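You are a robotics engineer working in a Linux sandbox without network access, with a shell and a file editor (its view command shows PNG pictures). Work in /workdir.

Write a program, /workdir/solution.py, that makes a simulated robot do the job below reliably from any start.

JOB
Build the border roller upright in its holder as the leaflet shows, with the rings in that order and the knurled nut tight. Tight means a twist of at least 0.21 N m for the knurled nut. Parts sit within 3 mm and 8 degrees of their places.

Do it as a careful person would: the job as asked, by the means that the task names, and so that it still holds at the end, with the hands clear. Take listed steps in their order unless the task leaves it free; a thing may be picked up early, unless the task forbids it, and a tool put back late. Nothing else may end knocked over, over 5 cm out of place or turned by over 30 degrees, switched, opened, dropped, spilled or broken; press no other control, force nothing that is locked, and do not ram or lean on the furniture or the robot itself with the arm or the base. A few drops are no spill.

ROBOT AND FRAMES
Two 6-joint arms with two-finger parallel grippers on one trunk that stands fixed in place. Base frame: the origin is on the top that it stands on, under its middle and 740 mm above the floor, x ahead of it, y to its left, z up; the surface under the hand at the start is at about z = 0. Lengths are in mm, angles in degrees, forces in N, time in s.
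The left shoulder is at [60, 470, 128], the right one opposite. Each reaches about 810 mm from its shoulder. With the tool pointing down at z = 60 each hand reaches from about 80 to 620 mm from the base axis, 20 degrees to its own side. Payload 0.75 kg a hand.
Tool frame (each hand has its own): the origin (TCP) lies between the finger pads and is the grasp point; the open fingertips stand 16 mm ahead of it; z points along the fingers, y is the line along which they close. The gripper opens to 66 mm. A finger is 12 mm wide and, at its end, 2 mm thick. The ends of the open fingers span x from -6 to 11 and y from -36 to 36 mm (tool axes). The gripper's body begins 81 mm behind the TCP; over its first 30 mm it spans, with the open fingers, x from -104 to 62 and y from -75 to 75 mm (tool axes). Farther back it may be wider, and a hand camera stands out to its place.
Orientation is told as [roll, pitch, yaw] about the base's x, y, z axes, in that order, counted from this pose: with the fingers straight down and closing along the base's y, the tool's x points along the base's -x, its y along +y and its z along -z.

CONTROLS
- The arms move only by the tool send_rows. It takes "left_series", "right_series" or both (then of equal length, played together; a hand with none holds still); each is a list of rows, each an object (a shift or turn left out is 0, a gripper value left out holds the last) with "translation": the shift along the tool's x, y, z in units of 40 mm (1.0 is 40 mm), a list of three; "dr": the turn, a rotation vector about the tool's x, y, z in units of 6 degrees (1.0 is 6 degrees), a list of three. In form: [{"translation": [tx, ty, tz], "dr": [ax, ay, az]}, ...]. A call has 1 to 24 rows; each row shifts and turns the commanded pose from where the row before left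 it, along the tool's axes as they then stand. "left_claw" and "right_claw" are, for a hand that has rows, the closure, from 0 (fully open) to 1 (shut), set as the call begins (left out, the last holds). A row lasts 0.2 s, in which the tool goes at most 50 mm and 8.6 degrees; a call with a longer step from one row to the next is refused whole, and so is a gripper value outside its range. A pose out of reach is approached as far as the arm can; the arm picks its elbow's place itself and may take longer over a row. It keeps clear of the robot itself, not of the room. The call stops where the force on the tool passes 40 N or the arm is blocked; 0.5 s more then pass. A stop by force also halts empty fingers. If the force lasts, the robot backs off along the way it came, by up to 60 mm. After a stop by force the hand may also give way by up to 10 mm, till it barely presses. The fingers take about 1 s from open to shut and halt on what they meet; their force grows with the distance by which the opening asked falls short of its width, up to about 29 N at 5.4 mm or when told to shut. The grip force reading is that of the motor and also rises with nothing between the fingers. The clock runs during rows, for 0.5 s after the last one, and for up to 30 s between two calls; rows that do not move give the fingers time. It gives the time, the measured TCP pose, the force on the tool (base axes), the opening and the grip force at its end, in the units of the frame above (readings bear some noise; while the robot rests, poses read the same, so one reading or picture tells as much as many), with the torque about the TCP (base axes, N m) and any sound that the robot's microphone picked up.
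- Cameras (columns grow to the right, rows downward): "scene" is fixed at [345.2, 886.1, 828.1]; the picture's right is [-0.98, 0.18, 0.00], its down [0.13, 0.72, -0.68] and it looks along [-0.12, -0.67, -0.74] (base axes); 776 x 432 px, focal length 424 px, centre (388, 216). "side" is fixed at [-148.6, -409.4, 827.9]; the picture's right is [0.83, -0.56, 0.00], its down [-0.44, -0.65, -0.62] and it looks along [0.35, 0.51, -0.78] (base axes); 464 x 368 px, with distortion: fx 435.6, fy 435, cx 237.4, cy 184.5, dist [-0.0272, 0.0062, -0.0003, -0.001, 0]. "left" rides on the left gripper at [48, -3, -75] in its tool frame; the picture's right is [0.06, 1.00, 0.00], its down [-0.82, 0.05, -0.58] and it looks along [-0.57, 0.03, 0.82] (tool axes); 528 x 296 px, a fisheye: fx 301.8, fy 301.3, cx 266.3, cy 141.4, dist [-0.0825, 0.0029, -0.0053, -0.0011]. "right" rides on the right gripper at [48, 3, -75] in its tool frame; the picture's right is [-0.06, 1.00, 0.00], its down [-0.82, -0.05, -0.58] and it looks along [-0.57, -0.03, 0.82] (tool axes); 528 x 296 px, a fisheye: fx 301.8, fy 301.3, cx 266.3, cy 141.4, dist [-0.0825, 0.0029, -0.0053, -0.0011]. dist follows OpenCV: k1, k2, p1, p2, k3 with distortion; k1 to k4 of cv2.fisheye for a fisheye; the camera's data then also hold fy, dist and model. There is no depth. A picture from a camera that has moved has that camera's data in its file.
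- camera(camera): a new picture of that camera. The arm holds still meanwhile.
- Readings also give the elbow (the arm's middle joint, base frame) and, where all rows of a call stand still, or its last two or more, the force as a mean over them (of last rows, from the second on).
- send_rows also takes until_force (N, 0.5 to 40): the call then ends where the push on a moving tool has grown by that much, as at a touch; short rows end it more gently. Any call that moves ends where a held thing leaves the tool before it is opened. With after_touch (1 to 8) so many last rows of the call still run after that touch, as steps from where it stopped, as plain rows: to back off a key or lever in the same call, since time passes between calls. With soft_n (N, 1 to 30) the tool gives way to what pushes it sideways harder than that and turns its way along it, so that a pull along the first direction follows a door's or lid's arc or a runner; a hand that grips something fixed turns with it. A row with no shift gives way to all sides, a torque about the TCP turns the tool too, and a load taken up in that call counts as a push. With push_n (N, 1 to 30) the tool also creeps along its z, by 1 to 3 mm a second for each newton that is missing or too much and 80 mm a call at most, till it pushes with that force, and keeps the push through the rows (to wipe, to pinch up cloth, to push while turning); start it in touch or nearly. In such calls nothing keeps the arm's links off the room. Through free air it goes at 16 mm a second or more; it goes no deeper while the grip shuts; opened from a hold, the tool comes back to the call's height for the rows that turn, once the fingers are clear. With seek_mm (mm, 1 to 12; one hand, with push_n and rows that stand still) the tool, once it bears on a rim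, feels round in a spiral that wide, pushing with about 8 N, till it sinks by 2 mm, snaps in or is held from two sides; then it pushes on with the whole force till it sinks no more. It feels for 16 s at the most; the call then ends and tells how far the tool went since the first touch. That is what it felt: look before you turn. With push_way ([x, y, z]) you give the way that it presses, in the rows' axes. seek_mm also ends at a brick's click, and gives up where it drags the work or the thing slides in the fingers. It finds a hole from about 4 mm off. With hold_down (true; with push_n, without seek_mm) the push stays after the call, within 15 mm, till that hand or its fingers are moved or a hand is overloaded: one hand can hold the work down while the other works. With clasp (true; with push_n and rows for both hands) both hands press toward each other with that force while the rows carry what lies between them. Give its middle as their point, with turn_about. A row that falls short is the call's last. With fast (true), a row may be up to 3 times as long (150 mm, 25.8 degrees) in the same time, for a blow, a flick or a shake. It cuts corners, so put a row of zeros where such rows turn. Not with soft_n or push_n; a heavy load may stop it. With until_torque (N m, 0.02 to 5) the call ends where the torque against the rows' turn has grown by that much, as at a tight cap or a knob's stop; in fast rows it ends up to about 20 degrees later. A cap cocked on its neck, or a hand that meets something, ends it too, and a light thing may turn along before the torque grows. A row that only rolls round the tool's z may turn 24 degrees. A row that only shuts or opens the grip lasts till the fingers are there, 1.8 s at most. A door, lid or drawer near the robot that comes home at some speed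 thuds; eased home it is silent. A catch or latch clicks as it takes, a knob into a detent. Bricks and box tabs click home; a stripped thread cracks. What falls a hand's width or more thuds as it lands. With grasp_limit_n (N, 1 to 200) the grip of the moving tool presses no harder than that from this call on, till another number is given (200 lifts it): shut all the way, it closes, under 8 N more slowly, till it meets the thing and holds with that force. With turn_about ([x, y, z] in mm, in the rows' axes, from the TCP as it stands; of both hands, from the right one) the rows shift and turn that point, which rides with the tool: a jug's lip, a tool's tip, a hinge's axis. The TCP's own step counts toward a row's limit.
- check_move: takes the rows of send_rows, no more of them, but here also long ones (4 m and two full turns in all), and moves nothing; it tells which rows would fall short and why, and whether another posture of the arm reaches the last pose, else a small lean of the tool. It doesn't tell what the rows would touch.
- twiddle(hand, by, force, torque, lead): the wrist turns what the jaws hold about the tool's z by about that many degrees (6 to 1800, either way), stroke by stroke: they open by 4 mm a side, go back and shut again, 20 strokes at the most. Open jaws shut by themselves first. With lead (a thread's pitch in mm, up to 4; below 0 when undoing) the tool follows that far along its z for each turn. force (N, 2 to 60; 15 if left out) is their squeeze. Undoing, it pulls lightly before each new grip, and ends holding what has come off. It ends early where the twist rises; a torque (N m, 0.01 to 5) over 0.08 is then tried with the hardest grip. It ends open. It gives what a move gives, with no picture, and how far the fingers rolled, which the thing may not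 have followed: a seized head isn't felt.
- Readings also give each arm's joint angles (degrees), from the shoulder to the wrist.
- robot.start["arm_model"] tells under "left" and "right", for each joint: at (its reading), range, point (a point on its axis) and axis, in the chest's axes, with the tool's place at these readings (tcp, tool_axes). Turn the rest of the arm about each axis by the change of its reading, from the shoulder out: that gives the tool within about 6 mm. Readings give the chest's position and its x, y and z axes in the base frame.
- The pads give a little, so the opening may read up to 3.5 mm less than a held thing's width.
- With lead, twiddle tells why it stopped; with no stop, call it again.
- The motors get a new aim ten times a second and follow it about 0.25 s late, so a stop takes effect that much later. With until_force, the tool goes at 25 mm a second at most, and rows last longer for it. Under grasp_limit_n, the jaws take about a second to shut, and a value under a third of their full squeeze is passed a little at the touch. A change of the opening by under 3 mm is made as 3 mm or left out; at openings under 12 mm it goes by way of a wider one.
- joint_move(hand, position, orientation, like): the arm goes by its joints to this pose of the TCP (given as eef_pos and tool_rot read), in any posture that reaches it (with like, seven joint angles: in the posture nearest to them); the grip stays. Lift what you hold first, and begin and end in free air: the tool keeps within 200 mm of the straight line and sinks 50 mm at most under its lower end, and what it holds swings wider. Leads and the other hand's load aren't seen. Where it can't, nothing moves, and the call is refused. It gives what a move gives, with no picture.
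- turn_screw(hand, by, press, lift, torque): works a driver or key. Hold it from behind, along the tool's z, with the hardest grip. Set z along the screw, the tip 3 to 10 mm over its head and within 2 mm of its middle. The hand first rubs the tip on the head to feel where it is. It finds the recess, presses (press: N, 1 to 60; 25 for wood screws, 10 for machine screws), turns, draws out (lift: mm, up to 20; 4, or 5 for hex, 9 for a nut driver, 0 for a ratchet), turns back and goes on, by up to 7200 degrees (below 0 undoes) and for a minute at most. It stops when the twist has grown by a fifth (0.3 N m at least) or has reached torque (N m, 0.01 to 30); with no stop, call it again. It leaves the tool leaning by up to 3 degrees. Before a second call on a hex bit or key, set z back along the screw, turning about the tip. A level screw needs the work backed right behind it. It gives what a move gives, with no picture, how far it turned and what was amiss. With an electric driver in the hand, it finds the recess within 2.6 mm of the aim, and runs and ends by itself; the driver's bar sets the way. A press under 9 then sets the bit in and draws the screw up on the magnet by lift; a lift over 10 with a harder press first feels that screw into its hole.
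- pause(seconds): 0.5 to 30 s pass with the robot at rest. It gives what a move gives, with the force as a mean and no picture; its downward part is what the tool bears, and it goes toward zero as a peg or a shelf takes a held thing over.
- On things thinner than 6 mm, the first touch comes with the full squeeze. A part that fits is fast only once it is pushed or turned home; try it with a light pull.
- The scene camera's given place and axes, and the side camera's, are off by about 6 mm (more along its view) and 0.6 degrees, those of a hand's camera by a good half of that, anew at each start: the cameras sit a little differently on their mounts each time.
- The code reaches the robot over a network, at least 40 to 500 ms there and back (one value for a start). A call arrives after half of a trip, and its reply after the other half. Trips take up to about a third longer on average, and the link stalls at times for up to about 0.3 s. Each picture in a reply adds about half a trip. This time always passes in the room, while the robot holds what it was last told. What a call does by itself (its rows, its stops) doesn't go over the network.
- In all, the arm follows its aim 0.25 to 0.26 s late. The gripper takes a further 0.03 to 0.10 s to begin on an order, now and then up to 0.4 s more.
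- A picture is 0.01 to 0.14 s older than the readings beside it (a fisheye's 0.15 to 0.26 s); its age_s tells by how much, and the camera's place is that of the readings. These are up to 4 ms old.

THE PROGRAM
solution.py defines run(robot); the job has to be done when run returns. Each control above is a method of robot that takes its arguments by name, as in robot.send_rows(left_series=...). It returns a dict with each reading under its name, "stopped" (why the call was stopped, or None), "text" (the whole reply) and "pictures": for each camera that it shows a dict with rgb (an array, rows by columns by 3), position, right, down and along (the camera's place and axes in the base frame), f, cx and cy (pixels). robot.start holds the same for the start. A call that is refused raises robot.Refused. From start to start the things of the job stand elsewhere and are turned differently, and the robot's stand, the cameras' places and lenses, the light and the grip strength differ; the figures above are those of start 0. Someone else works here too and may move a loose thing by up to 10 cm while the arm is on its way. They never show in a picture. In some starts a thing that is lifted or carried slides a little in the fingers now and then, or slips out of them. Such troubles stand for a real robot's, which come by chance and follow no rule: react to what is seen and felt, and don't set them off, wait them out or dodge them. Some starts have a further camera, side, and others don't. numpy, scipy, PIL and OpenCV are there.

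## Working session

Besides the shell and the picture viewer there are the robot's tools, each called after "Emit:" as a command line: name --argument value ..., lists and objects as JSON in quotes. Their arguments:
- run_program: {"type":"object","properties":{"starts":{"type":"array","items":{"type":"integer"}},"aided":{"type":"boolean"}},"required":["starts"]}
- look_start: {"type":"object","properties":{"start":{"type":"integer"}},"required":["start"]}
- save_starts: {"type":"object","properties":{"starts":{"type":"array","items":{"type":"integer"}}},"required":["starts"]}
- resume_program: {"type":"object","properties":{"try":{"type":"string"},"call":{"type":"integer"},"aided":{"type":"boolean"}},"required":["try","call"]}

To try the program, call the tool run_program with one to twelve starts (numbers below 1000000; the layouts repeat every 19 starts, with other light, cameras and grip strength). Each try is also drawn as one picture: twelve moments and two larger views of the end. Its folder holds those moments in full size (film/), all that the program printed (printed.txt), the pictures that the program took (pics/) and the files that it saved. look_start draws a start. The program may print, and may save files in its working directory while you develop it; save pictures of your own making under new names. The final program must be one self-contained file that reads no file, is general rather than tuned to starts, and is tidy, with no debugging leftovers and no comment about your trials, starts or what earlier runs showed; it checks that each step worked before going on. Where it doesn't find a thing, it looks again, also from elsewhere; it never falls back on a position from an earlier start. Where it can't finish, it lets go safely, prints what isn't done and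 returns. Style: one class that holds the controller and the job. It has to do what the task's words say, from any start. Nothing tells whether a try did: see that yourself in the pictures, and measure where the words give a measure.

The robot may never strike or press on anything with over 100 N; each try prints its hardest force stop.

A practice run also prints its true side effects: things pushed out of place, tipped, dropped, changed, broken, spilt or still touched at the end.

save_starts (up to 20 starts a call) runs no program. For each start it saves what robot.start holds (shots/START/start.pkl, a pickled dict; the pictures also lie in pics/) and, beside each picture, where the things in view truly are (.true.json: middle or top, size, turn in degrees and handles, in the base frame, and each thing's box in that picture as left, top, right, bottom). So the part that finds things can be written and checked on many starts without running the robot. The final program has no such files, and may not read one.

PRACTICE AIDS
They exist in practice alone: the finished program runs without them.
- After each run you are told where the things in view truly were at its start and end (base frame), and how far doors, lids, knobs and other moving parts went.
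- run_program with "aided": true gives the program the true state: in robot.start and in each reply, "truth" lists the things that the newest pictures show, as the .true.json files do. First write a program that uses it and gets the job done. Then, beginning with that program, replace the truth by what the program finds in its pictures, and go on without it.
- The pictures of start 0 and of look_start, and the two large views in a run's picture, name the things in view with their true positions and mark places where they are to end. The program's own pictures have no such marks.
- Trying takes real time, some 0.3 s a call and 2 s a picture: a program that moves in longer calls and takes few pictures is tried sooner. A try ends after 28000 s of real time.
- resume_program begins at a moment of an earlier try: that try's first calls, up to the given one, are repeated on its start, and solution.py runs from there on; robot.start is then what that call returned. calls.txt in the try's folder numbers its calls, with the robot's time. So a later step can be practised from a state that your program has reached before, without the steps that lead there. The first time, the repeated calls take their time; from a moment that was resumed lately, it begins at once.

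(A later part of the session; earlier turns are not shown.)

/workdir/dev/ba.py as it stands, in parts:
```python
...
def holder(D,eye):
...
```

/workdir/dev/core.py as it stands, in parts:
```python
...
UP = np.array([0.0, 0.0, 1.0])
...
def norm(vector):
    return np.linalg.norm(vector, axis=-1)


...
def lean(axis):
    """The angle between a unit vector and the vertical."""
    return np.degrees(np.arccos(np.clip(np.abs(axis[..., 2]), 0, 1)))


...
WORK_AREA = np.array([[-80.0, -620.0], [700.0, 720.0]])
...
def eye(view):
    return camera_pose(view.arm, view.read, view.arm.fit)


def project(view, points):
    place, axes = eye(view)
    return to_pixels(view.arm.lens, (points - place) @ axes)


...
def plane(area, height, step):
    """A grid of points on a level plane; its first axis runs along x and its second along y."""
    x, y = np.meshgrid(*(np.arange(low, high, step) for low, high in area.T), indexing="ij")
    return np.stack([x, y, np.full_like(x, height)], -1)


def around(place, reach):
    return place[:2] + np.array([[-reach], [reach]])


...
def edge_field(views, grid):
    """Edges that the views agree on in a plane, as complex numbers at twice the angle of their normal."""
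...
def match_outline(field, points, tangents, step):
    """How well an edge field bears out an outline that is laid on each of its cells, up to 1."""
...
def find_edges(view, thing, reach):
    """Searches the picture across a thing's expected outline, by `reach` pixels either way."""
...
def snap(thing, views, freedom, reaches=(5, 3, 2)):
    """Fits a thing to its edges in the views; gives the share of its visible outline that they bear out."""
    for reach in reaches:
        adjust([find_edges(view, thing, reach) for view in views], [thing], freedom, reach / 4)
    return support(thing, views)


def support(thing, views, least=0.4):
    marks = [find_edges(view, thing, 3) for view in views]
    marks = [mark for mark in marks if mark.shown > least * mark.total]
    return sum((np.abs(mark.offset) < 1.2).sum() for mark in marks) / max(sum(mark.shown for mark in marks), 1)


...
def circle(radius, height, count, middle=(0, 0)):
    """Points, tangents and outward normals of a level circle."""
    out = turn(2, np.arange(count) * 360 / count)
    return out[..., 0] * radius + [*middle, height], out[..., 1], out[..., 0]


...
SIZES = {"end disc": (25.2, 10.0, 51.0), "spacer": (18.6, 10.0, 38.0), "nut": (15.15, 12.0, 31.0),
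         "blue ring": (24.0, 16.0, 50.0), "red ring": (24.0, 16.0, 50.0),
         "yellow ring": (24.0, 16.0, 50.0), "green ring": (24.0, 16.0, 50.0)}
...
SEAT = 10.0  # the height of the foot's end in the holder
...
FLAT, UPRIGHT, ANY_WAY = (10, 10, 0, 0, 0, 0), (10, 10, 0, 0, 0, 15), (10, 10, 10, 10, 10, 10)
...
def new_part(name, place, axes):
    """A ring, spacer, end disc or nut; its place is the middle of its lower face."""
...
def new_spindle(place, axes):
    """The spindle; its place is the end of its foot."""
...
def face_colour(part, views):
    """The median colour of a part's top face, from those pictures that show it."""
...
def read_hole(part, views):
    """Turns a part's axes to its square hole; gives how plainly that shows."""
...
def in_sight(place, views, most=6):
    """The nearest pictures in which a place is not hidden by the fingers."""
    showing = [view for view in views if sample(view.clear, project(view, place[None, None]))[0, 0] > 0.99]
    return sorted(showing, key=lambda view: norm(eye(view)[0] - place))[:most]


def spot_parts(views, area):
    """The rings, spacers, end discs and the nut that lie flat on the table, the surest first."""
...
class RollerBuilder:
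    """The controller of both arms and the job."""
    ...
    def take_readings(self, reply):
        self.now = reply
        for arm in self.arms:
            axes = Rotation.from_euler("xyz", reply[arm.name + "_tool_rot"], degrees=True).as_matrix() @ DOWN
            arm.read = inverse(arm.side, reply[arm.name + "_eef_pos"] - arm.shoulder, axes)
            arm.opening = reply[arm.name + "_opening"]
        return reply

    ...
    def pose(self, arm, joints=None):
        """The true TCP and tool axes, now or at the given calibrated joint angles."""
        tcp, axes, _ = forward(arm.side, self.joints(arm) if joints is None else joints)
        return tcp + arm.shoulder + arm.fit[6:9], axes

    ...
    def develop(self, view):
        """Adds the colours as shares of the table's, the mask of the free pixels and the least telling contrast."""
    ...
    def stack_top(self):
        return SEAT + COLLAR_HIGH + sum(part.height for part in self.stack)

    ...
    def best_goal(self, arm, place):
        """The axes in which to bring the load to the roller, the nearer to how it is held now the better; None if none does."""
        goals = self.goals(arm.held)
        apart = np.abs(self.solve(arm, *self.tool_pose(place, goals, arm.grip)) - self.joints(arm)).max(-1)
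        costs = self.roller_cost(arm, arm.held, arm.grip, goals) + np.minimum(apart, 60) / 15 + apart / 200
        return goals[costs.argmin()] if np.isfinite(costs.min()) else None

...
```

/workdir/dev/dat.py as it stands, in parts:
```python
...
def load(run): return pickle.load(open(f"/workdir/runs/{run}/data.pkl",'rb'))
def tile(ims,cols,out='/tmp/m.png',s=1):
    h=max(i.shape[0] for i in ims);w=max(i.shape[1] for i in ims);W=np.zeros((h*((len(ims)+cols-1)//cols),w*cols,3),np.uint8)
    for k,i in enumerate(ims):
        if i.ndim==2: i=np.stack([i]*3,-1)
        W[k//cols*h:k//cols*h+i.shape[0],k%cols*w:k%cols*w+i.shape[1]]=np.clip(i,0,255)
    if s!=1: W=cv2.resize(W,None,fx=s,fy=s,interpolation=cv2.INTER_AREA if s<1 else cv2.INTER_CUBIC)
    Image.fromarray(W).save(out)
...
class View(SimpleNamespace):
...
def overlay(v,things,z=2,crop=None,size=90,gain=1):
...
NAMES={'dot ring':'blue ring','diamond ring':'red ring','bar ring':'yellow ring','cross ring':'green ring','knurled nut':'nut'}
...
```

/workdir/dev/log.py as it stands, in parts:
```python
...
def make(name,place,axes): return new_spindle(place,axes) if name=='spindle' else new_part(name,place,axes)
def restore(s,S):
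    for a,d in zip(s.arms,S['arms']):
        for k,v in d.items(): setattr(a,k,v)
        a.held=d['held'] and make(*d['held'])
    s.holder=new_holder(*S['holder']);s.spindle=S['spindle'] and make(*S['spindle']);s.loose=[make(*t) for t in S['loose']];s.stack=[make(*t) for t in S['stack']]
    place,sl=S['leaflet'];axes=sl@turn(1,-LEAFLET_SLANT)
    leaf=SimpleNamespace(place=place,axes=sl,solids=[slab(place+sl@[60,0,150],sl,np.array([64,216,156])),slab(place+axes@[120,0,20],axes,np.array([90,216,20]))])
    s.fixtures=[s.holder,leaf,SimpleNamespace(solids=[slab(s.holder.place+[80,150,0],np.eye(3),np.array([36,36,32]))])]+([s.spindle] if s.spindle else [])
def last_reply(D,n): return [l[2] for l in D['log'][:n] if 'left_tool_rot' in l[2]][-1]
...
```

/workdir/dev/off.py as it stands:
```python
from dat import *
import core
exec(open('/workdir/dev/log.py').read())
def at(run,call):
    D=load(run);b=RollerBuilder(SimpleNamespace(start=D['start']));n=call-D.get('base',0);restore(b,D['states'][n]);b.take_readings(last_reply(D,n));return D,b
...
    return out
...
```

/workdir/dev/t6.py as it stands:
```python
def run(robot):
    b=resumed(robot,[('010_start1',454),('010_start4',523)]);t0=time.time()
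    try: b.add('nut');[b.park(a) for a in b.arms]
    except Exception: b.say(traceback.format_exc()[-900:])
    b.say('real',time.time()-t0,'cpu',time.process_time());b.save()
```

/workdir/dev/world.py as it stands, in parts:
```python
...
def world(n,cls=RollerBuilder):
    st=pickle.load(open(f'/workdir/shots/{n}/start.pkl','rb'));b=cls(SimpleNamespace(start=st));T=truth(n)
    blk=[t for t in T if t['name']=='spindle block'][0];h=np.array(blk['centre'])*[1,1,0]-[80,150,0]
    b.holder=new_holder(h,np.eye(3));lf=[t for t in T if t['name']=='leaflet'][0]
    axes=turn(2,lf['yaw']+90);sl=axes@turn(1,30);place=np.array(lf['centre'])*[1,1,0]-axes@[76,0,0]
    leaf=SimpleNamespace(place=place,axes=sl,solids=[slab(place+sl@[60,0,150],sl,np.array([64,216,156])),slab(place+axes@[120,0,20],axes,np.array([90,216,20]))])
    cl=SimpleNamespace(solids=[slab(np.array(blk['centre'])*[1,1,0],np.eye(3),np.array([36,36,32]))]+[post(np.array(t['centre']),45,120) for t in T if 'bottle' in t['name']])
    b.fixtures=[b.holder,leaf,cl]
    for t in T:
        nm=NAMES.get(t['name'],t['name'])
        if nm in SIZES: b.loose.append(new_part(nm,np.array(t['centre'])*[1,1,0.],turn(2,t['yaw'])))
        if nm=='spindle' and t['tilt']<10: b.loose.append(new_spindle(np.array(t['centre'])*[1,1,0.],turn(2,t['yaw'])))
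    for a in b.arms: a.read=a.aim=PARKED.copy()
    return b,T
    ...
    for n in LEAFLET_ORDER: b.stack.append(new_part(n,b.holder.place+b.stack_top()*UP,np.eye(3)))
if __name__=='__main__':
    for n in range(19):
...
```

```bash
cd /workdir/dev; cat >> off.py <<'E'
def views_of(D,b,idx):
    A={a.name:a for a in b.arms};out=[]
    for i in idx:
        s=D['shots'][i];v=View(arm=A[s['hand']],read=s['read'],opening=s['now'][s['hand']+'_opening'],rgb=s['pic']['rgb'],tag=s['tag']);out.append(b.develop(v))
    return out
def near(run,call):
    D=load(run);n=max(k for k in D['states'] if k<=call);b=RollerBuilder(SimpleNamespace(start=D['start']));restore(b,D['states'][n]);b.take_readings(last_reply(D,call));return D,b
E
cat > x3.py <<'E'
from off import *
ims=[]
for run,call,idx,name in(('017_start22',252,range(54,59),'end disc'),('017_start19',405,range(76,81),'spacer')):
    D,b=near(run,call);V=views_of(D,b,idx);seat=b.spindle.place*[1,1,0]+b.stack_top()*UP
    for v in V:
        p=new_part(name,seat,b.spindle.axes);print(run,v.arm.name,(eye(v)[0]-seat).round(),'%.2f'%support(p,[v]),face_colour(p,[v]),v.opening)
        ims.append(overlay(v,[p],2,seat+10*UP,60))
tile(ims,5)
E
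python3 x3.py
```

```text
017_start22 right [  9.   3. 242.] 0.17 [1.4 1.4 1.5] 49.6
017_start22 left [149. -73. 255.] 0.93 [1.8 1.9 2. ] 66.0
017_start22 left [ 30. 163. 252.] 0.93 [1.8 1.8 1.9] 66.0
017_start22 left [-13.  92. 284.] 0.90 [1.4 1.4 1.5] 66.0
017_start22 left [ -32. -164.  253.] 0.78 [0.9 0.9 1. ] 66.0
017_start19 right [-34. -76. 142.] 0.00 [1. 1. 1.] 36.4
017_start19 left [159. -77. 211.] 0.88 [0.5 0.4 0.5] 66.0
017_start19 left [-12. 175. 207.] 0.88 [0.4 0.4 0.4] 66.0
017_start19 left [  16. -174.  210.] 0.62 [0.4 0.3 0.3] 66.0
017_start19 left [-30.  82. 238.] 0.55 [0.4 0.4 0.4] 66.0
```

View /tmp/m.png

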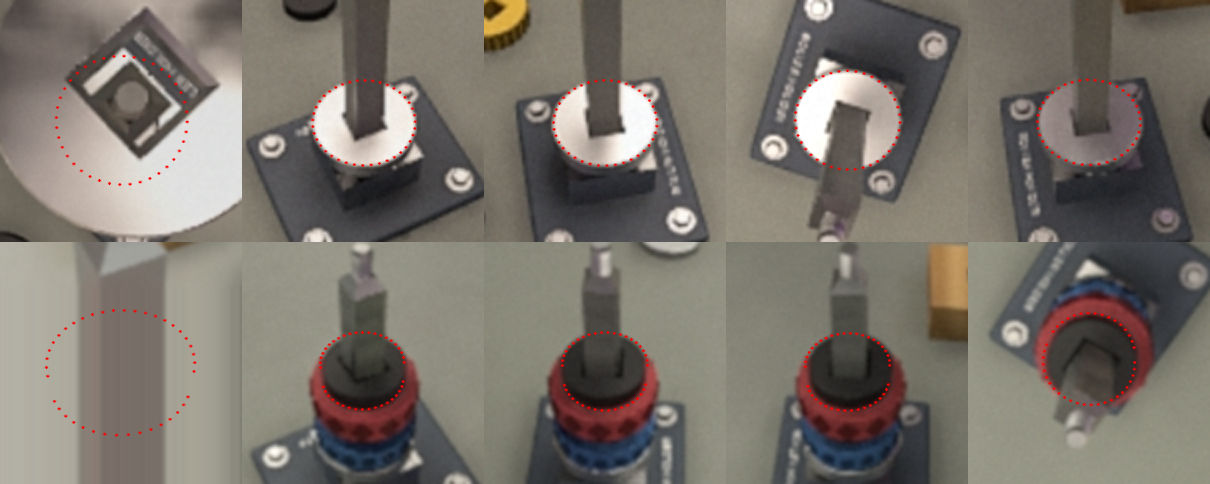

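```bash
cd /workdir/dev; cat > x3.py <<'E'
from off import *
ims=[]
for run,call,i,name in(('017_start21',501,93,'nut'),('017_start24',528,91,'nut'),('017_start24',545,96,'nut'),('017_start26',397,75,'spacer'),('017_start27',309,67,'spacer')):
    D,b=near(run,call);v=views_of(D,b,[i])[0];T=[t for t in D['shots'][i]['things'] if t[0]==name]
    p=min([make(*t) for t in T],key=lambda p:norm(p.place-eye(v)[0]))
    s=snap(p,[v],FLAT,(10,5,2.5));m=find_edges(v,p,3)
    print(run,s,face_colour(p,[v]),m.shown,m.total,len(m.offset),v.grain);ims.append(overlay(v,[p],2,p.place+10*UP,60,1.3))
for run,call,idx in(('017_start22',181,(41,42)),('017_start27',179,(41,42))):
    D,b=near(run,call);V=views_of(D,b,idx);goal=b.best_goal(b.arms[0] if b.arms[0].held else b.arms[1],b.holder.place+40*UP)
    seat=b.holder.place+SEAT*UP;p=new_spindle(seat,b.holder.axes);print([support(p,[v]) for v in V],snap(p,V,(1,1,3,1,1,1)),p.place-seat,lean(p.axes[:,2]),[(eye(v)[0]-seat).round() for v in V])
    ims+=[overlay(v,[p],1.33,seat+90*UP,90,1.3) for v in V]
tile(ims,5)
E
python3 x3.py
```

```text
017_start21 1.0 [1.5 1.5 1.4] 40 40 40 0.03
017_start24 0.5 [0.8 0.6 0.3] 40 40 40 0.03
017_start24 0.55 [0.9 0.6 0.3] 40 40 40 0.03
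017_start26 0.55 [0.4 0.4 0.4] 40 40 40 0.03
017_start27 0.6 [0.4 0.4 0.4] 40 40 40 0.03
[np.float64(0.7415730337078652), np.float64(0.5825242718446602)] 0.7643979057591623 [ 0.7 -0.4  5.7] 0.03410285060074421 [array([  1.,   7., 277.]), array([-40., -18., 272.])]
[np.float64(0.4666666666666667), np.float64(0.4943820224719101)] 0.6759776536312849 [ 0.7 -0.3  7.8] 0.25705923302271905 [array([  1.,   2., 278.]), array([  4.,  -2., 320.])]
```

View /tmp/m.png

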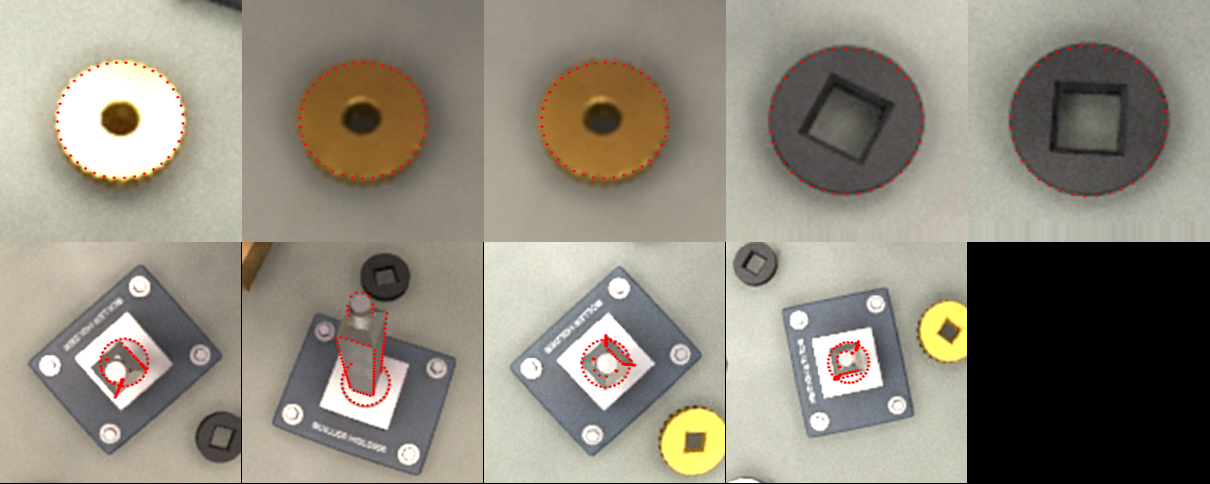

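```bash
cd /workdir/dev; cat > x4.py <<'E'
from off import *
import collections
R=collections.defaultdict(list)
for run in sorted(glob.glob('/workdir/runs/01[07]_*')):
    run=run.split('/')[-1];D=load(run);calls=[int(l[1:].split('|')[0]) for l in open(f'/workdir/runs/{run}/notes.txt') if ' confirm ' in l]
    b=RollerBuilder(SimpleNamespace(start=D['start']));restore(b,D['states'][min(D['states'])])
    for i,s in enumerate(D['shots']):
        if s['call'] in calls and s['tag']!='spindle':
            v=views_of(D,b,[i])[0];T=[make(*t) for t in s['things'] if t[0]==s['tag']]
            p=min(T,key=lambda p:norm(p.place-b.pose(v.arm,v.read+v.arm.fit[:6])[0]));sc=snap(p,[v],FLAT,(10,5,2.5))
            if sc<.4: continue
            m=find_edges(v,p,3);c=project(v,p.place+p.height*UP);sign=np.sign(((m.pixels-c)*m.across).sum(1));mm=norm(eye(v)[0]-p.place)/301
            R[p.name if 'ring' not in p.name else 'ring'].append((np.median(m.offset*sign)*mm,sc))
for k,x in R.items(): x=np.array(x);print(k,len(x),'radius bias mm: mean %.2f sd %.2f min %.2f max %.2f'%(x[:,0].mean(),x[:,0].std(),x[:,0].min(),x[:,0].max()),'support',np.sort(x[:,1])[:6])
E
python3 x4.py
cat > x5.py <<'E'
from off import *
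import sys
def survey_views(run):
    D=load(run);b=RollerBuilder(SimpleNamespace(start=D['start']));restore(b,D['states'][min(D['states'])])
    V=views_of(D,b,[i for i,s in enumerate(D['shots']) if s['tag']=='survey']);T=D['truth']
    blk=[t for t in T if t['name']=='spindle block'][0];h=np.array(blk['centre'])*[1,1,0]-[80,150,0]
    for t in T: t['name']=NAMES.get(t['name'],t['name']);t['p']=b.holder.axes@(np.array(t['centre'])-h)+b.holder.place
    return D,b,V,T
if __name__=='__main__':
  ims=[]
  for run in('017_start19','017_start30','010_start4'):
    D,b,V,T=survey_views(run);V=V[:30];P=spot_parts(V,WORK_AREA)
    for t in T:
        if t['name'] in SIZES and min(norm((p.place-t['p'])[:2]) for p in P)>8:
            p=new_part(t['name'],t['p']*[1,1,0],np.eye(3));sh=in_sight(p.place,V);grid=plane(around(p.place,40),11,2.);f=edge_field(V,grid)[0]
            print(run,t['name'],t['centre'],len(sh),[int(norm(eye(v)[0]-p.place)) for v in sh],'match %.2f'%match_outline(f,*circle(SIZES[p.name][0],0,120)[:2],2.)[15:25,15:25].max(),'snap %.2f'%snap(p,sh,FLAT,(4,2.5)),face_colour(p,sh),'hole %.3f'%read_hole(p,sh))
            ims+=[overlay(v,[p],3,p.place+10*UP,30) for v in (sh*6)[:6]]
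  tile(ims,6)
E
python3 x5.py
```

```text
end disc 15 radius bias mm: mean -0.10 sd 0.08 min -0.33 max 0.01 support [0.7 1.  1.  1.  1.  1. ]
ring 29 radius bias mm: mean 0.03 sd 0.15 min -0.30 max 0.43 support [0.7 0.8 0.8 0.8 0.9 0.9]
spacer 30 radius bias mm: mean 0.23 sd 0.18 min -0.20 max 0.55 support [0.6 0.6 0.6 0.7 0.7 0.7]
nut 8 radius bias mm: mean 0.22 sd 0.17 min -0.03 max 0.56 support [0.5 0.6 0.8 0.9 1.  1. ]
017_start19 spacer [514.0, -47.0, 5.0] 6 [354, 467, 512, 525, 530, 564] match 0.74 snap 0.98 [0.4 0.4 0.4] hole 0.010
017_start19 spacer [416.0, 412.0, 5.0] 6 [397, 411, 443, 443, 454, 457] match 0.80 snap 0.99 [0.4 0.4 0.4] hole 0.022
017_start30 nut [198.0, -218.0, 6.0] 6 [420, 440, 450, 459, 587, 597] match 0.90 snap 0.96 [1.6 1.7 1.5] hole 0.004
010_start4 spacer [470.0, 237.0, 5.0] 6 [341, 396, 430, 455, 460, 496] match 0.79 snap 1.00 [0.4 0.4 0.4] hole 0.021
```

View /tmp/m.png

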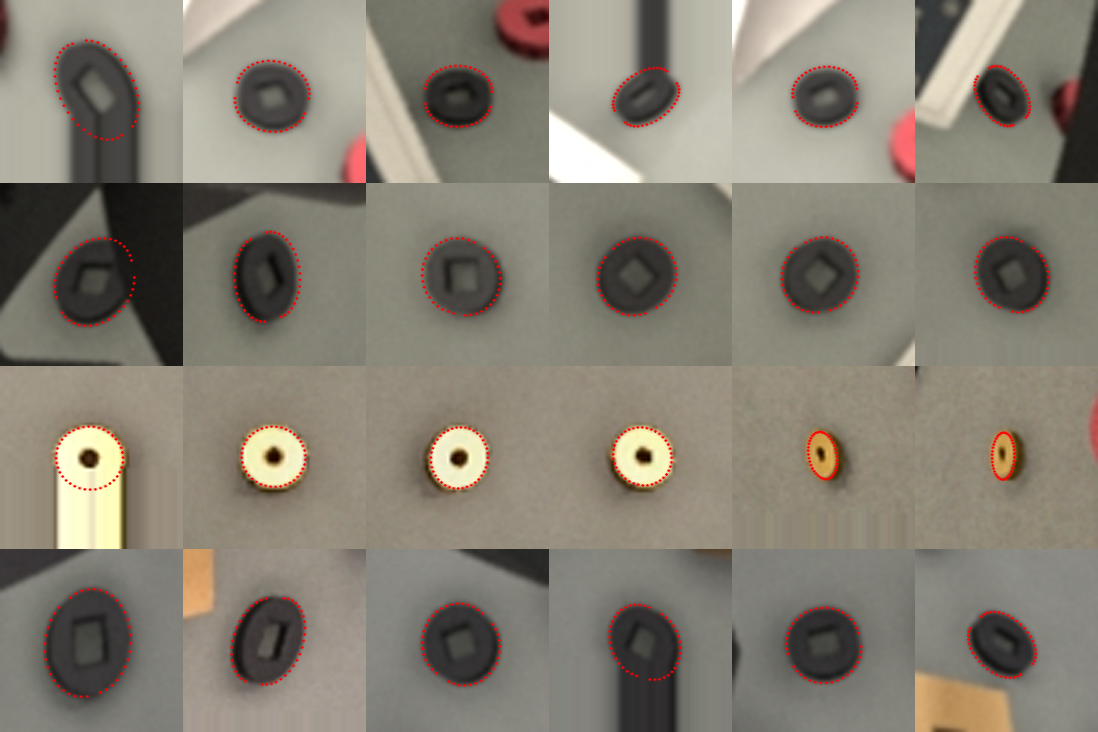

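```bash
cd /workdir/runs; sed -n '/===== nut/,$p' 017_start21/notes.txt | grep -v settle | tail -42 | cut -c1-130; grep -B7 -A3 "ease_in FAILED" 017_start24/notes.txt 017_start26/notes.txt -h | cut -c1-150
```

```text
[550|106]   hover True [58.8 14.5 78.7 -0.2 87.2 88.5]
[552|106]    lower 2 z 175.72 [-0.1 -3.1  2. ] F [ 4.8 -7.3 14.2]
[559|106]    stroke (0.03,False)
[563|106]    regrip True [ -0.7  -1.1 175.9] 30.70 20.00
[572|106]    stroke (0.03,False)
[577|106]    regrip True [  0.2  -0.2 172.8] 30.70 19.70
[586|106]    stroke (0.05,False)
[592|106]    regrip True [  0.9  -0.7 175. ] 30.70 19.70
[601|106]    stroke (0.02,False)
[606|106]    regrip True [ -0.3   0.5 175.4] 30.70 19.50
[615|106]    stroke (0.06,False)
[619|106]    regrip True [  0.9  -1.  173.5] 31.10 20.30
[628|106]    stroke (0.05,False)
[632|106]    regrip True [ -0.2   0.8 174.9] 31.10 19.90
[641|106]    stroke (0.04,False)
[647|106]    regrip True [ -0.3   0.9 174.8] 31.10 19.80
[654|106]     twist 5 0.13 j6 75 z 175.0 31.10
[659|106]     twist 5 0.21 j6 35 z 174.9 30.70
[664|106]     twist 5 0.24 j6 25 z 174.8 30.70
[669|106]     twist 5 0.25 j6 15 z 174.9 30.30
[669|106]    stroke (0.20,True)
[676|106]    regrip True [ -0.2  -0.5 175.2] 30.70 19.50
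[682|106]     twist 5 0.21 j6 116 z 175.5 30.30
[683|106]     !! send_rows stopped in row 2 (left hand): the held thing left the tool; the commanded pose is now the measured one 
[683|106]    stroke (0.16,True)
[691|106]    regrip True [  0.2   0.7 173.5] 31.10 20.00
[697|106]     twist 5 0.12 j6 114 z 173.3 31.10
[702|106]     twist 5 0.16 j6 74 z 172.7 30.70
[707|106]     twist 5 0.13 j6 64 z 172.7 30.70
[712|106]     twist 5 0.14 j6 54 z 172.3 31.10
[717|106]     twist 5 0.11 j6 44 z 172.3 31.10
[722|106]     twist 5 0.17 j6 34 z 172.0 30.70
[727|106]     twist 5 0.23 j6 25 z 171.9 30.70
[733|106]     twist 5 0.21 j6 5 z 171.5 30.70
[738|106]     twist 5 0.28 j6 -5 z 171.6 31.10
[743|106]     twist 5 0.21 j6 -15 z 171.5 31.10
[748|106]     twist 5 0.16 j6 -26 z 171.6 30.30
[748|106]    stroke (0.24,True)
[748|106]   tighten (7,0.24)
[769|111]   check_stack True dz 3.46 TRUE-EST [-0.4 -0.  -4.5] dyaw -35 tilt 0/0.0
[769|111]  screw_on True
[770|111] real 1565.60 cpu 43.74
[280|60]  pick True
[285|61]    measure_held True 48.10 moved [-1.2  0.1  2.3] tilt [-0.4 -2.3 -0.4] TRUE-EST [-0.2  0.6  1.2] dyaw -0 tilt 2/2.5
[292|61]    settle 6 [ 0.1 -1.   3.2]
[292|61]   hover True [  69.4   35.    45.6   -6.4   86.7 -151.6]
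[294|61]    lower 2 z 177.56 [ 0.9  0.6 -0.1] F [ 7.1 16.5  4.7]
[296|61]    lower 2 z 163.56 [1.3 0.4 3.1] F [ 6.5 16.8  8.5]
[298|61]    lower 2 z 153.56 [0.4 0.1 6.8] F [3.  6.2 3.8]
[299|61]   ease_in FAILED
[303|62]    measure_held True 49.60 moved [-0.   0.1 -1.6] tilt [ 0.5  0.9 -1.4] TRUE-EST [-1.   0.3 -0.4] dyaw 1 tilt 3/1.8
[307|62]    settle 3 [-0.8  0.2 -0.1]
[307|62]   hover True [  69.4   36.6   43.5   -6.1   88.4 -150.7]
--
[279|60]   measure_held True 48.50 moved [ 0.3  0.1 -2.1] tilt [ 18.5  -3.  -87.2] TRUE-EST [-7.   1.  -2.3] dyaw -0 tilt 0/3.6
[279|60]  pick True
[283|61]    measure_held True 48.50 moved [-0.9  0.   0.9] tilt [-0.1 -2.2 -0. ] TRUE-EST [-0.3  0.  -0.5] dyaw -0 tilt 4/2.2
[286|61]    settle 2 [ 0.9  0.1 -0.4]
[286|61]   hover True [ 63.8  34.1  48.2   7.3  83.5 152.5]
[287|61]    lower 1 z 175.10 [-0.6  1.   0.1] F [10.8 20.2  2.9]
[289|61]    lower 2 z 161.10 [0.6 0.2 4.8] F [ 7.7 15.2  7.2]
[290|61]   ease_in FAILED
[294|62]    measure_held True 49.50 moved [-0.4  0.   0.4] tilt [-0.3  0.7  1.1] TRUE-EST [0.2 0.9 0.2] dyaw 0 tilt 3/0.7
[298|62]    settle 3 [ 0.3  0.5 -0.6]
[298|62]   hover True [ 63.9  35.4  45.7   7.2  85.6 151.5]
[299|62]    lower 1 z 175.58 [1.1 0.4 0.2] F [11.6 19.5  3.9]
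[301|62]    lower 2 z 161.58 [1.3 1.  5. ] F [ 9.1 14.5  8.2]
[302|62]   ease_in FAILED
[306|63]    measure_held True 49.50 moved [ 1.1 -0.  -0.6] tilt [-0.2  2.3  0. ] TRUE-EST [ 0.2 -0.1 -0.8] dyaw -1 tilt 2/2.4
[307|63]    settle 0 [ 0.5  0.1 -1.3]
[307|63]   hover True [ 64.2  37.9  41.2   6.3  89.7 152.7]
```

```bash
cd /workdir; wc -l src/*.py; cat src/p0*.py src/p1*.py
```

```text
  178 src/p0_geom.py
  178 src/p1_cam.py
  283 src/p2_shapes.py
  242 src/p3_motion.py
  180 src/p4_see.py
  117 src/p5_plan.py
  130 src/p6_hand.py
  206 src/p7_job.py
    4 src/p9_run.py
 1518 total
"""Builds the border roller on its spindle in the holder, as the leaflet shows.

The hand cameras survey the table, and views of the holder calibrate both arms.
Every part is looked at again before it is gripped, measured in the fingers,
threaded on the spindle and checked there.  Lengths are in mm, angles in degrees.
"""
from itertools import product
from types import SimpleNamespace

import cv2
import numpy as np
from scipy.ndimage import maximum_filter
from scipy.optimize import least_squares
from scipy.spatial.transform import Rotation

UP = np.array([0.0, 0.0, 1.0])
DOWN = np.diag([-1.0, 1.0, -1.0])  # the tool's axes with the fingers straight down

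# The arms.
UPPER_ARM, FOREARM, HAND, CRANK = 305.85, 300.0, 199.74, 11.227
JOINT_LOW = np.array([-170.0, -95.0, 21.0, -168.0, 14.0, -168.0])
JOINT_HIGH = np.array([170.0, 66.0, 168.0, 168.0, 121.0, 168.0])
JOINT_WEIGHTS = np.array([2, 2, 2, 1.5, 1.5, 0.6])
PARKED = np.array([0.0, -35.0, 105.0, 0.0, 105.0, 0.0])
SURVEY = np.array([
    [-10, 0, 70, 0, 100, 160], [30, -15, 85, 0, 100, 160], [30, -15, 85, 0, 115, 45],
    [50, 15, 55, 0, 115, 0], [50, 0, 70, 0, 115, -45], [50, 0, 70, 0, 100, -160],
    [30, -15, 85, 0, 100, -160], [40, 0, 70, 0, 115, 0], [0, -15, 85, 0, 115, 45]], float)
FULL_OPENING = 66.0
HOVER = 6.0  # the gap under a load while it is lined up
RING_GRIP = 8.0  # newtons; the rubber rings squash under more
RELAY_COST = 5.0
TIGHT = 0.21  # N m that the nut has to bear
STROKE = 155.0  # how far the wrist turns either way while it works the nut
PAD = np.array([2.0, 0.0, 12.0])  # the point between the fingertips that a grip centres on

# Balls (x, y, z, radius) that fill a finger, from its pad outward, and the gripper's body.
FINGER_BALLS = np.array([
    [1, 2, 12, 4], [5, 2, 12, 4], [2, 4, 2, 8], [-6, 8, -12, 9], [8, 8, -12, 9], [-12, 13, -28, 12],
    [12, 13, -28, 12], [-14, 18, -46, 16], [14, 18, -46, 16], [-7, 18, -64, 15], [7, 18, -64, 15]], float)
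BODY_BALLS = np.array(
    [[x, y, -93, 14] for x in (-8, 8) for y in range(-66, 67, 22)]
    + [[52, 0, -82, 14], [32, 0, -87, 10], [-50, 0, -122, 15], [-12, 0, -115, 34], [-12, 0, -155, 38]]
    + [[x, y, -116, 25] for x in (-102, -78) for y in (-8, 8)], float)


def turn(axis, angle):
    """Rotation matrices about the x, y or z axis (0, 1, 2), for any array of angles."""
    angle = np.radians(angle)
    i, j = (axis + 1) % 3, (axis + 2) % 3
    out = np.zeros(np.shape(angle) + (3, 3))
    out[..., axis, axis] = 1
    out[..., i, i] = out[..., j, j] = np.cos(angle)
    out[..., j, i] = np.sin(angle)
    out[..., i, j] = -np.sin(angle)
    return out


def from_vector(vector):
    return Rotation.from_rotvec(vector, degrees=True).as_matrix()


def to_vector(axes):
    return Rotation.from_matrix(axes).as_rotvec(degrees=True)


def apply(axes, vector):
    return np.einsum("...ij,...j->...i", axes, vector)


def norm(vector):
    return np.linalg.norm(vector, axis=-1)


def unit(vector):
    return vector / (norm(vector)[..., None] + 1e-12)


def heading(vector):
    return np.degrees(np.arctan2(vector[..., 1], vector[..., 0]))


def wrap(angle, period=360.0):
    return (angle + period / 2) % period - period / 2


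def lean(axis):
    """The angle between a unit vector and the vertical."""
    return np.degrees(np.arccos(np.clip(np.abs(axis[..., 2]), 0, 1)))


def without(things, *dropped):
    return [thing for thing in things if not any(thing is other for other in dropped)]


def forward(side, joints):
    """The TCP (from the shoulder), the tool's axes and the elbow for these joint angles."""
    swing, shoulder, elbow, roll, pitch, spin = np.moveaxis(joints, -1, 0)
    plane = turn(2, side * swing)
    forearm = plane @ turn(1, shoulder + elbow)
    axes = forearm @ turn(2, side * roll) @ turn(1, pitch) @ turn(2, side * spin)
    bend = UPPER_ARM * (plane @ turn(1, shoulder + CRANK))[..., 2]
    return bend + FOREARM * forearm[..., 2] + HAND * axes[..., 2], axes, bend


def inverse(side, tcp, axes):
    """Joint angles for a TCP given from the shoulder; the arm is stretched where it is too far."""
    wrist = tcp - HAND * axes[..., 2]
    span = norm(wrist)
    rise = np.degrees(np.arccos(wrist[..., 2] / span))
    spread = (UPPER_ARM ** 2 - FOREARM ** 2) / span
    upper = rise - np.degrees(np.arccos(np.clip((span + spread) / (2 * UPPER_ARM), -1, 1)))
    lower = rise + np.degrees(np.arccos(np.clip((span - spread) / (2 * FOREARM), -1, 1)))
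    local = turn(1, -lower) @ turn(2, -heading(wrist)) @ axes
    return np.stack([
        side * heading(wrist), upper - CRANK, lower - upper + CRANK, side * heading(local[..., 2]),
        np.degrees(np.arccos(np.clip(local[..., 2, 2], -1, 1))),
        side * np.degrees(np.arctan2(local[..., 2, 1], -local[..., 2, 0]))], -1)


def within_limits(joints):
    return ((joints >= JOINT_LOW) & (joints <= JOINT_HIGH)).all(-1)


def cramp(joints):
    """How near the joints are to their limits: 0 well clear of them, and 1 for each that is at one."""
    edge = np.minimum(joints - JOINT_LOW, JOINT_HIGH - joints)
    return (np.maximum(1 - edge / [8, 8, 22, 15, 12, 15], 0) ** 2).sum(-1)


def typical_lag(joints):
    """How far each joint rests from its command, after moving down (row 0) or up (row 1) its range."""
    level = np.sin(np.radians(joints[1] + joints[2]))
    reach = (UPPER_ARM * np.sin(np.radians(joints[1] + CRANK)) + FOREARM * level) / 400
    sag = np.array([0, reach - 0.13, 0.46 * level, 0, 0, 0])
    return sag + np.outer([1, -1], [0.15, 0.62 * reach + 0.06, 0.33, 0.13, 0.15, 0.12])


def eased(length, step):
    """Fractions of a way that starts and ends gently, in strides of at most `step`."""
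    count = int(np.ceil(length / step)) + 2
    strides = np.minimum(np.minimum(np.arange(count), np.arange(count)[::-1]) + 1, 3)
    return np.cumsum(strides) / strides.sum()


def rows_between(tcp, axes, goal, goal_axes):
    """Rows of send_rows that lead straight from one commanded pose to the next."""
    twist = to_vector(axes.T @ goal_axes)
    if norm(goal - tcp) + norm(twist[:2]) < 1e-4:
        count = int(abs(twist[2]) // 23) + 1
        return [{"dr": [0.0, 0.0, twist[2] / count / 6]}] * count
    count = int(max(norm(goal - tcp) // 48, norm(twist) // 8.3)) + 1
    return [{"translation": ((axes @ from_vector(twist * i / count)).T @ (goal - tcp) / count / 40).tolist(),
             "dr": (twist / count / 6).tolist()} for i in range(count)]


def post(place, radius, top):
    """Distance function of an upright cylinder that stands on the table."""
    def distance(points):
        out, over = norm(points[..., :2] - place[:2]) - radius, points[..., 2] - top
        return np.where((out > 0) & (over > 0), np.hypot(out, over), np.maximum(out, over))
    return distance


def rod(start, end, radius):
    """Distance function of a rod with round ends."""
    def distance(points):
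        along = np.clip((points - start) @ (end - start) / norm(end - start) ** 2, 0, 1)
        return norm(points - start - along[..., None] * (end - start)) - radius
    return distance


def slab(middle, axes, half):
    """Distance function of a box."""
    def distance(points):
        out = np.abs((points - middle) @ axes) - half
        return norm(np.maximum(out, 0)) + np.minimum(out.max(-1), 0)
    return distance


# ------------------------------------------------------------------ pictures

LENS_PLACE = np.array([48.0, 3.0, -74.5])  # on the right hand; the left one is its mirror image
# Expected errors of six joint readings, the shoulder's place, and the camera's place and turn on its mount.
FIT_SPREAD = np.array([1.5, 1.5, 1.5, 2.5, 2.5, 2.5, 4, 4, 4, 3, 3, 5, 0.4, 0.4, 0.4])
WORK_AREA = np.array([[-80.0, -620.0], [700.0, 720.0]])
SEARCH_PLACES = np.array([[x, y, 0.0] for x in (190, 430) for y in (-560, -330, -110, 110, 330, 560)])
UNKNOWN_TOP = 170.0  # the height of the tallest thing that may stand where nothing has been seen yet


def bend_angle(lens, angle):
    square = angle * angle
    k1, k2, k3, k4 = lens["dist"]
    return 1 + square * (k1 + square * (k2 + square * (k3 + square * k4)))


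def to_pixels(lens, points):
    """Pixels of points given in a fisheye camera's axes."""
    out = np.maximum(np.hypot(points[..., 0], points[..., 1]), 1e-9)
    angle = np.minimum(np.arctan2(out, points[..., 2]), 1.35)
    scale = angle * bend_angle(lens, angle) / out
    return points[..., :2] * scale[..., None] * [lens["f"], lens["fy"]] + [lens["cx"], lens["cy"]]


def pixel_rays(lens, pixels):
    flat = (pixels - [lens["cx"], lens["cy"]]) / [lens["f"], lens["fy"]]
    angle = norm(flat)
    for _ in range(10):
        angle = norm(flat) / bend_angle(lens, angle)
    return np.concatenate([unit(flat) * np.sin(angle)[..., None], np.cos(angle)[..., None]], -1)


def camera_pose(arm, read, fit):
    """The true place and axes of a hand camera; `fit` holds the errors that FIT_SPREAD lists."""
    tcp, axes, _ = forward(arm.side, read + fit[:6])
    place = LENS_PLACE * [1, arm.side, 1] + arm.mount @ fit[9:12]
    return arm.shoulder + fit[6:9] + tcp + axes @ place, axes @ arm.mount @ from_vector(fit[12:])


def eye(view):
    return camera_pose(view.arm, view.read, view.arm.fit)


def project(view, points):
    place, axes = eye(view)
    return to_pixels(view.arm.lens, (points - place) @ axes)


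def sample(image, pixels):
    """The image at an array of pixels with two or more axes; zero outside it."""
    grid = pixels.reshape(-1, pixels.shape[-2], 2).astype(np.float32)
    out = cv2.remap(image, grid, None, cv2.INTER_LINEAR)
    return out.reshape(pixels.shape[:-1] + image.shape[2:])


def plane(area, height, step):
    """A grid of points on a level plane; its first axis runs along x and its second along y."""
    x, y = np.meshgrid(*(np.arange(low, high, step) for low, high in area.T), indexing="ij")
    return np.stack([x, y, np.full_like(x, height)], -1)


def around(place, reach):
    return place[:2] + np.array([[-reach], [reach]])


def from_above(view, grid):
    """The picture laid onto a grid of points, and where it is not hidden by the fingers."""
    pixels = project(view, grid)
    return sample(view.image, pixels), sample(view.clear, pixels) > 0.99


def correlate(field, kernel):
    return cv2.filter2D(field.astype(np.float32), -1, kernel.astype(np.float32), borderType=cv2.BORDER_CONSTANT)


def like_table(colours):
    """Which colours, given as shares of the table's, could be the bare table's."""
    level = colours.mean(-1)
    return (level > 0.7) & (level < 1.25) & (np.ptp(colours, axis=-1) < 0.13 * level)


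def edge_field(views, grid):
    """Edges that the views agree on in a plane, as complex numbers at twice the angle of their normal."""
    total, weights = np.zeros(grid.shape[:2], complex), np.zeros(grid.shape[:2])
    colours = np.zeros(grid.shape)
    for view in views:
        image, seen = from_above(view, grid)
        slope = cv2.Sobel(image, -1, 0, 1) / 8 + 1j * cv2.Sobel(image, -1, 1, 0) / 8
        edge = (slope * slope).sum(-1)
        offset = eye(view)[0] - grid
        weight = cv2.erode(seen.astype(np.uint8), np.ones((3, 3))) * offset[..., 2] / norm(offset) ** 3 * 1e6
        total += weight * edge / (np.abs(edge) + 0.04 ** 2)
        colours += weight[..., None] * image
        weights += weight
    return total / (weights + 0.3), colours / (weights[..., None] + 1e-6), weights


def match_outline(field, points, tangents, step):
    """How well an edge field bears out an outline that is laid on each of its cells, up to 1."""
    half = int(np.abs(points[:, :2]).max() / step) + 4
    kernel = np.zeros((2 * half + 1, 2 * half + 1), complex)
    cells = np.round(points[:, :2] / step).astype(int) + half
    np.add.at(kernel, tuple(cells.T), -(tangents[:, 0] + 1j * tangents[:, 1]) ** 2 / len(points))
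    return correlate(field.real, kernel.real) + correlate(field.imag, kernel.imag)


def peaks(score, floor, apart, most):
    """Cells of the highest local maxima of a score."""
    cells = np.argwhere((score == maximum_filter(score, apart)) & (score > floor))
    return sorted(map(tuple, cells), key=lambda cell: -score[cell])[:most]


def find_edges(view, thing, reach):
    """Searches the picture across a thing's expected outline, by `reach` pixels either way."""
    place, axes = eye(view)
    points, tangents = thing.outline((place - thing.place) @ thing.axes)
    seen = (points @ thing.axes.T + thing.place - place) @ axes
    pixels = to_pixels(view.arm.lens, seen)
    along = unit(to_pixels(view.arm.lens, seen + 0.1 * tangents @ thing.axes.T @ axes) - pixels)
    across = along[:, ::-1] * [-1, 1]
    offsets = np.arange(-reach - 1.5, reach + 1.6, 0.5)
    probes = pixels[:, None] + offsets[:, None] * across[:, None]
    shown = (sample(view.clear, probes[:, len(offsets) // 2 + np.array([-3, 0, 3])]) > 0.99).all(1)
    profile = sum(sample(view.image, probes + shift * along[:, None]) for shift in (-1.5, 0, 1.5)) / 3
    slope = norm(profile[:, 3:] - profile[:, :-3])
    offsets = (offsets[3:] + offsets[:-3]) / 2
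    crest = np.where((slope[:, 1:-1] >= slope[:, 2:]) & (slope[:, 1:-1] >= slope[:, :-2]), slope[:, 1:-1], 0)
    best = np.argmax(np.sqrt(crest) * np.exp(-0.5 * (offsets[1:-1] / reach) ** 2), 1)
    before, top, after = (slope[np.arange(len(best)), best + shift] for shift in range(3))
    offset = offsets[best + 1] + 0.25 * np.clip((after - before) / np.maximum(2 * top - before - after, 1e-6), -2, 2)
    found = shown & (crest.max(1) > 0) & (top > view.grain)
    return SimpleNamespace(
        view=view, thing=thing, points=points[found], across=across[found], offset=offset[found],
        pixels=(pixels + offset[:, None] * across)[found], shown=int(shown.sum()), total=len(points))


def adjust(marks, things, freedom, softness, arms=()):
    """Moves the things, and calibrates the arms, till the outlines lie on the edges that were marked.

    `freedom` is the expected error of each thing along and about its own x, y and z, through its middle.
    """
    marks = [mark for mark in marks if len(mark.points)]
    free = np.flatnonzero(freedom)
    starts = [(thing.place, thing.axes) for thing in things]
    fixed = [eye(mark.view) for mark in marks]

    def misses(values):
        for i, arm in enumerate(arms):
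            arm.fit = values[15 * i:15 * i + 15] * FIT_SPREAD
        for thing, (place, axes), share in zip(things, starts, values[15 * len(arms):].reshape(len(things), -1)):
            change = np.zeros(6)
            change[free] = share * np.asarray(freedom)[free]
            thing.axes = axes @ from_vector(change[3:])
            thing.place = place + axes @ change[:3] + (axes - thing.axes)[:, 2] * thing.height / 2
        out = []
        for mark, (place, axes) in zip(marks, [eye(mark.view) for mark in marks] if arms else fixed):
            seen = (mark.points @ mark.thing.axes.T + mark.thing.place - place) @ axes
            miss = ((to_pixels(mark.view.arm.lens, seen) - mark.pixels) * mark.across).sum(1) / softness
            out.append(np.sign(miss) * np.sqrt(np.log1p(miss * miss)) * softness)
        return np.concatenate(out + [values])

    first = np.concatenate([arm.fit / FIT_SPREAD for arm in arms] + [np.zeros(len(free) * len(things))])
    misses(least_squares(misses, first, max_nfev=15, ftol=1e-4).x)


def snap(thing, views, freedom, reaches=(5, 3, 2)):
    """Fits a thing to its edges in the views; gives the share of its visible outline that they bear out."""
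    for reach in reaches:
        adjust([find_edges(view, thing, reach) for view in views], [thing], freedom, reach / 4)
    return support(thing, views)


def support(thing, views, least=0.4):
    marks = [find_edges(view, thing, 3) for view in views]
    marks = [mark for mark in marks if mark.shown > least * mark.total]
    return sum((np.abs(mark.offset) < 1.2).sum() for mark in marks) / max(sum(mark.shown for mark in marks), 1)
```

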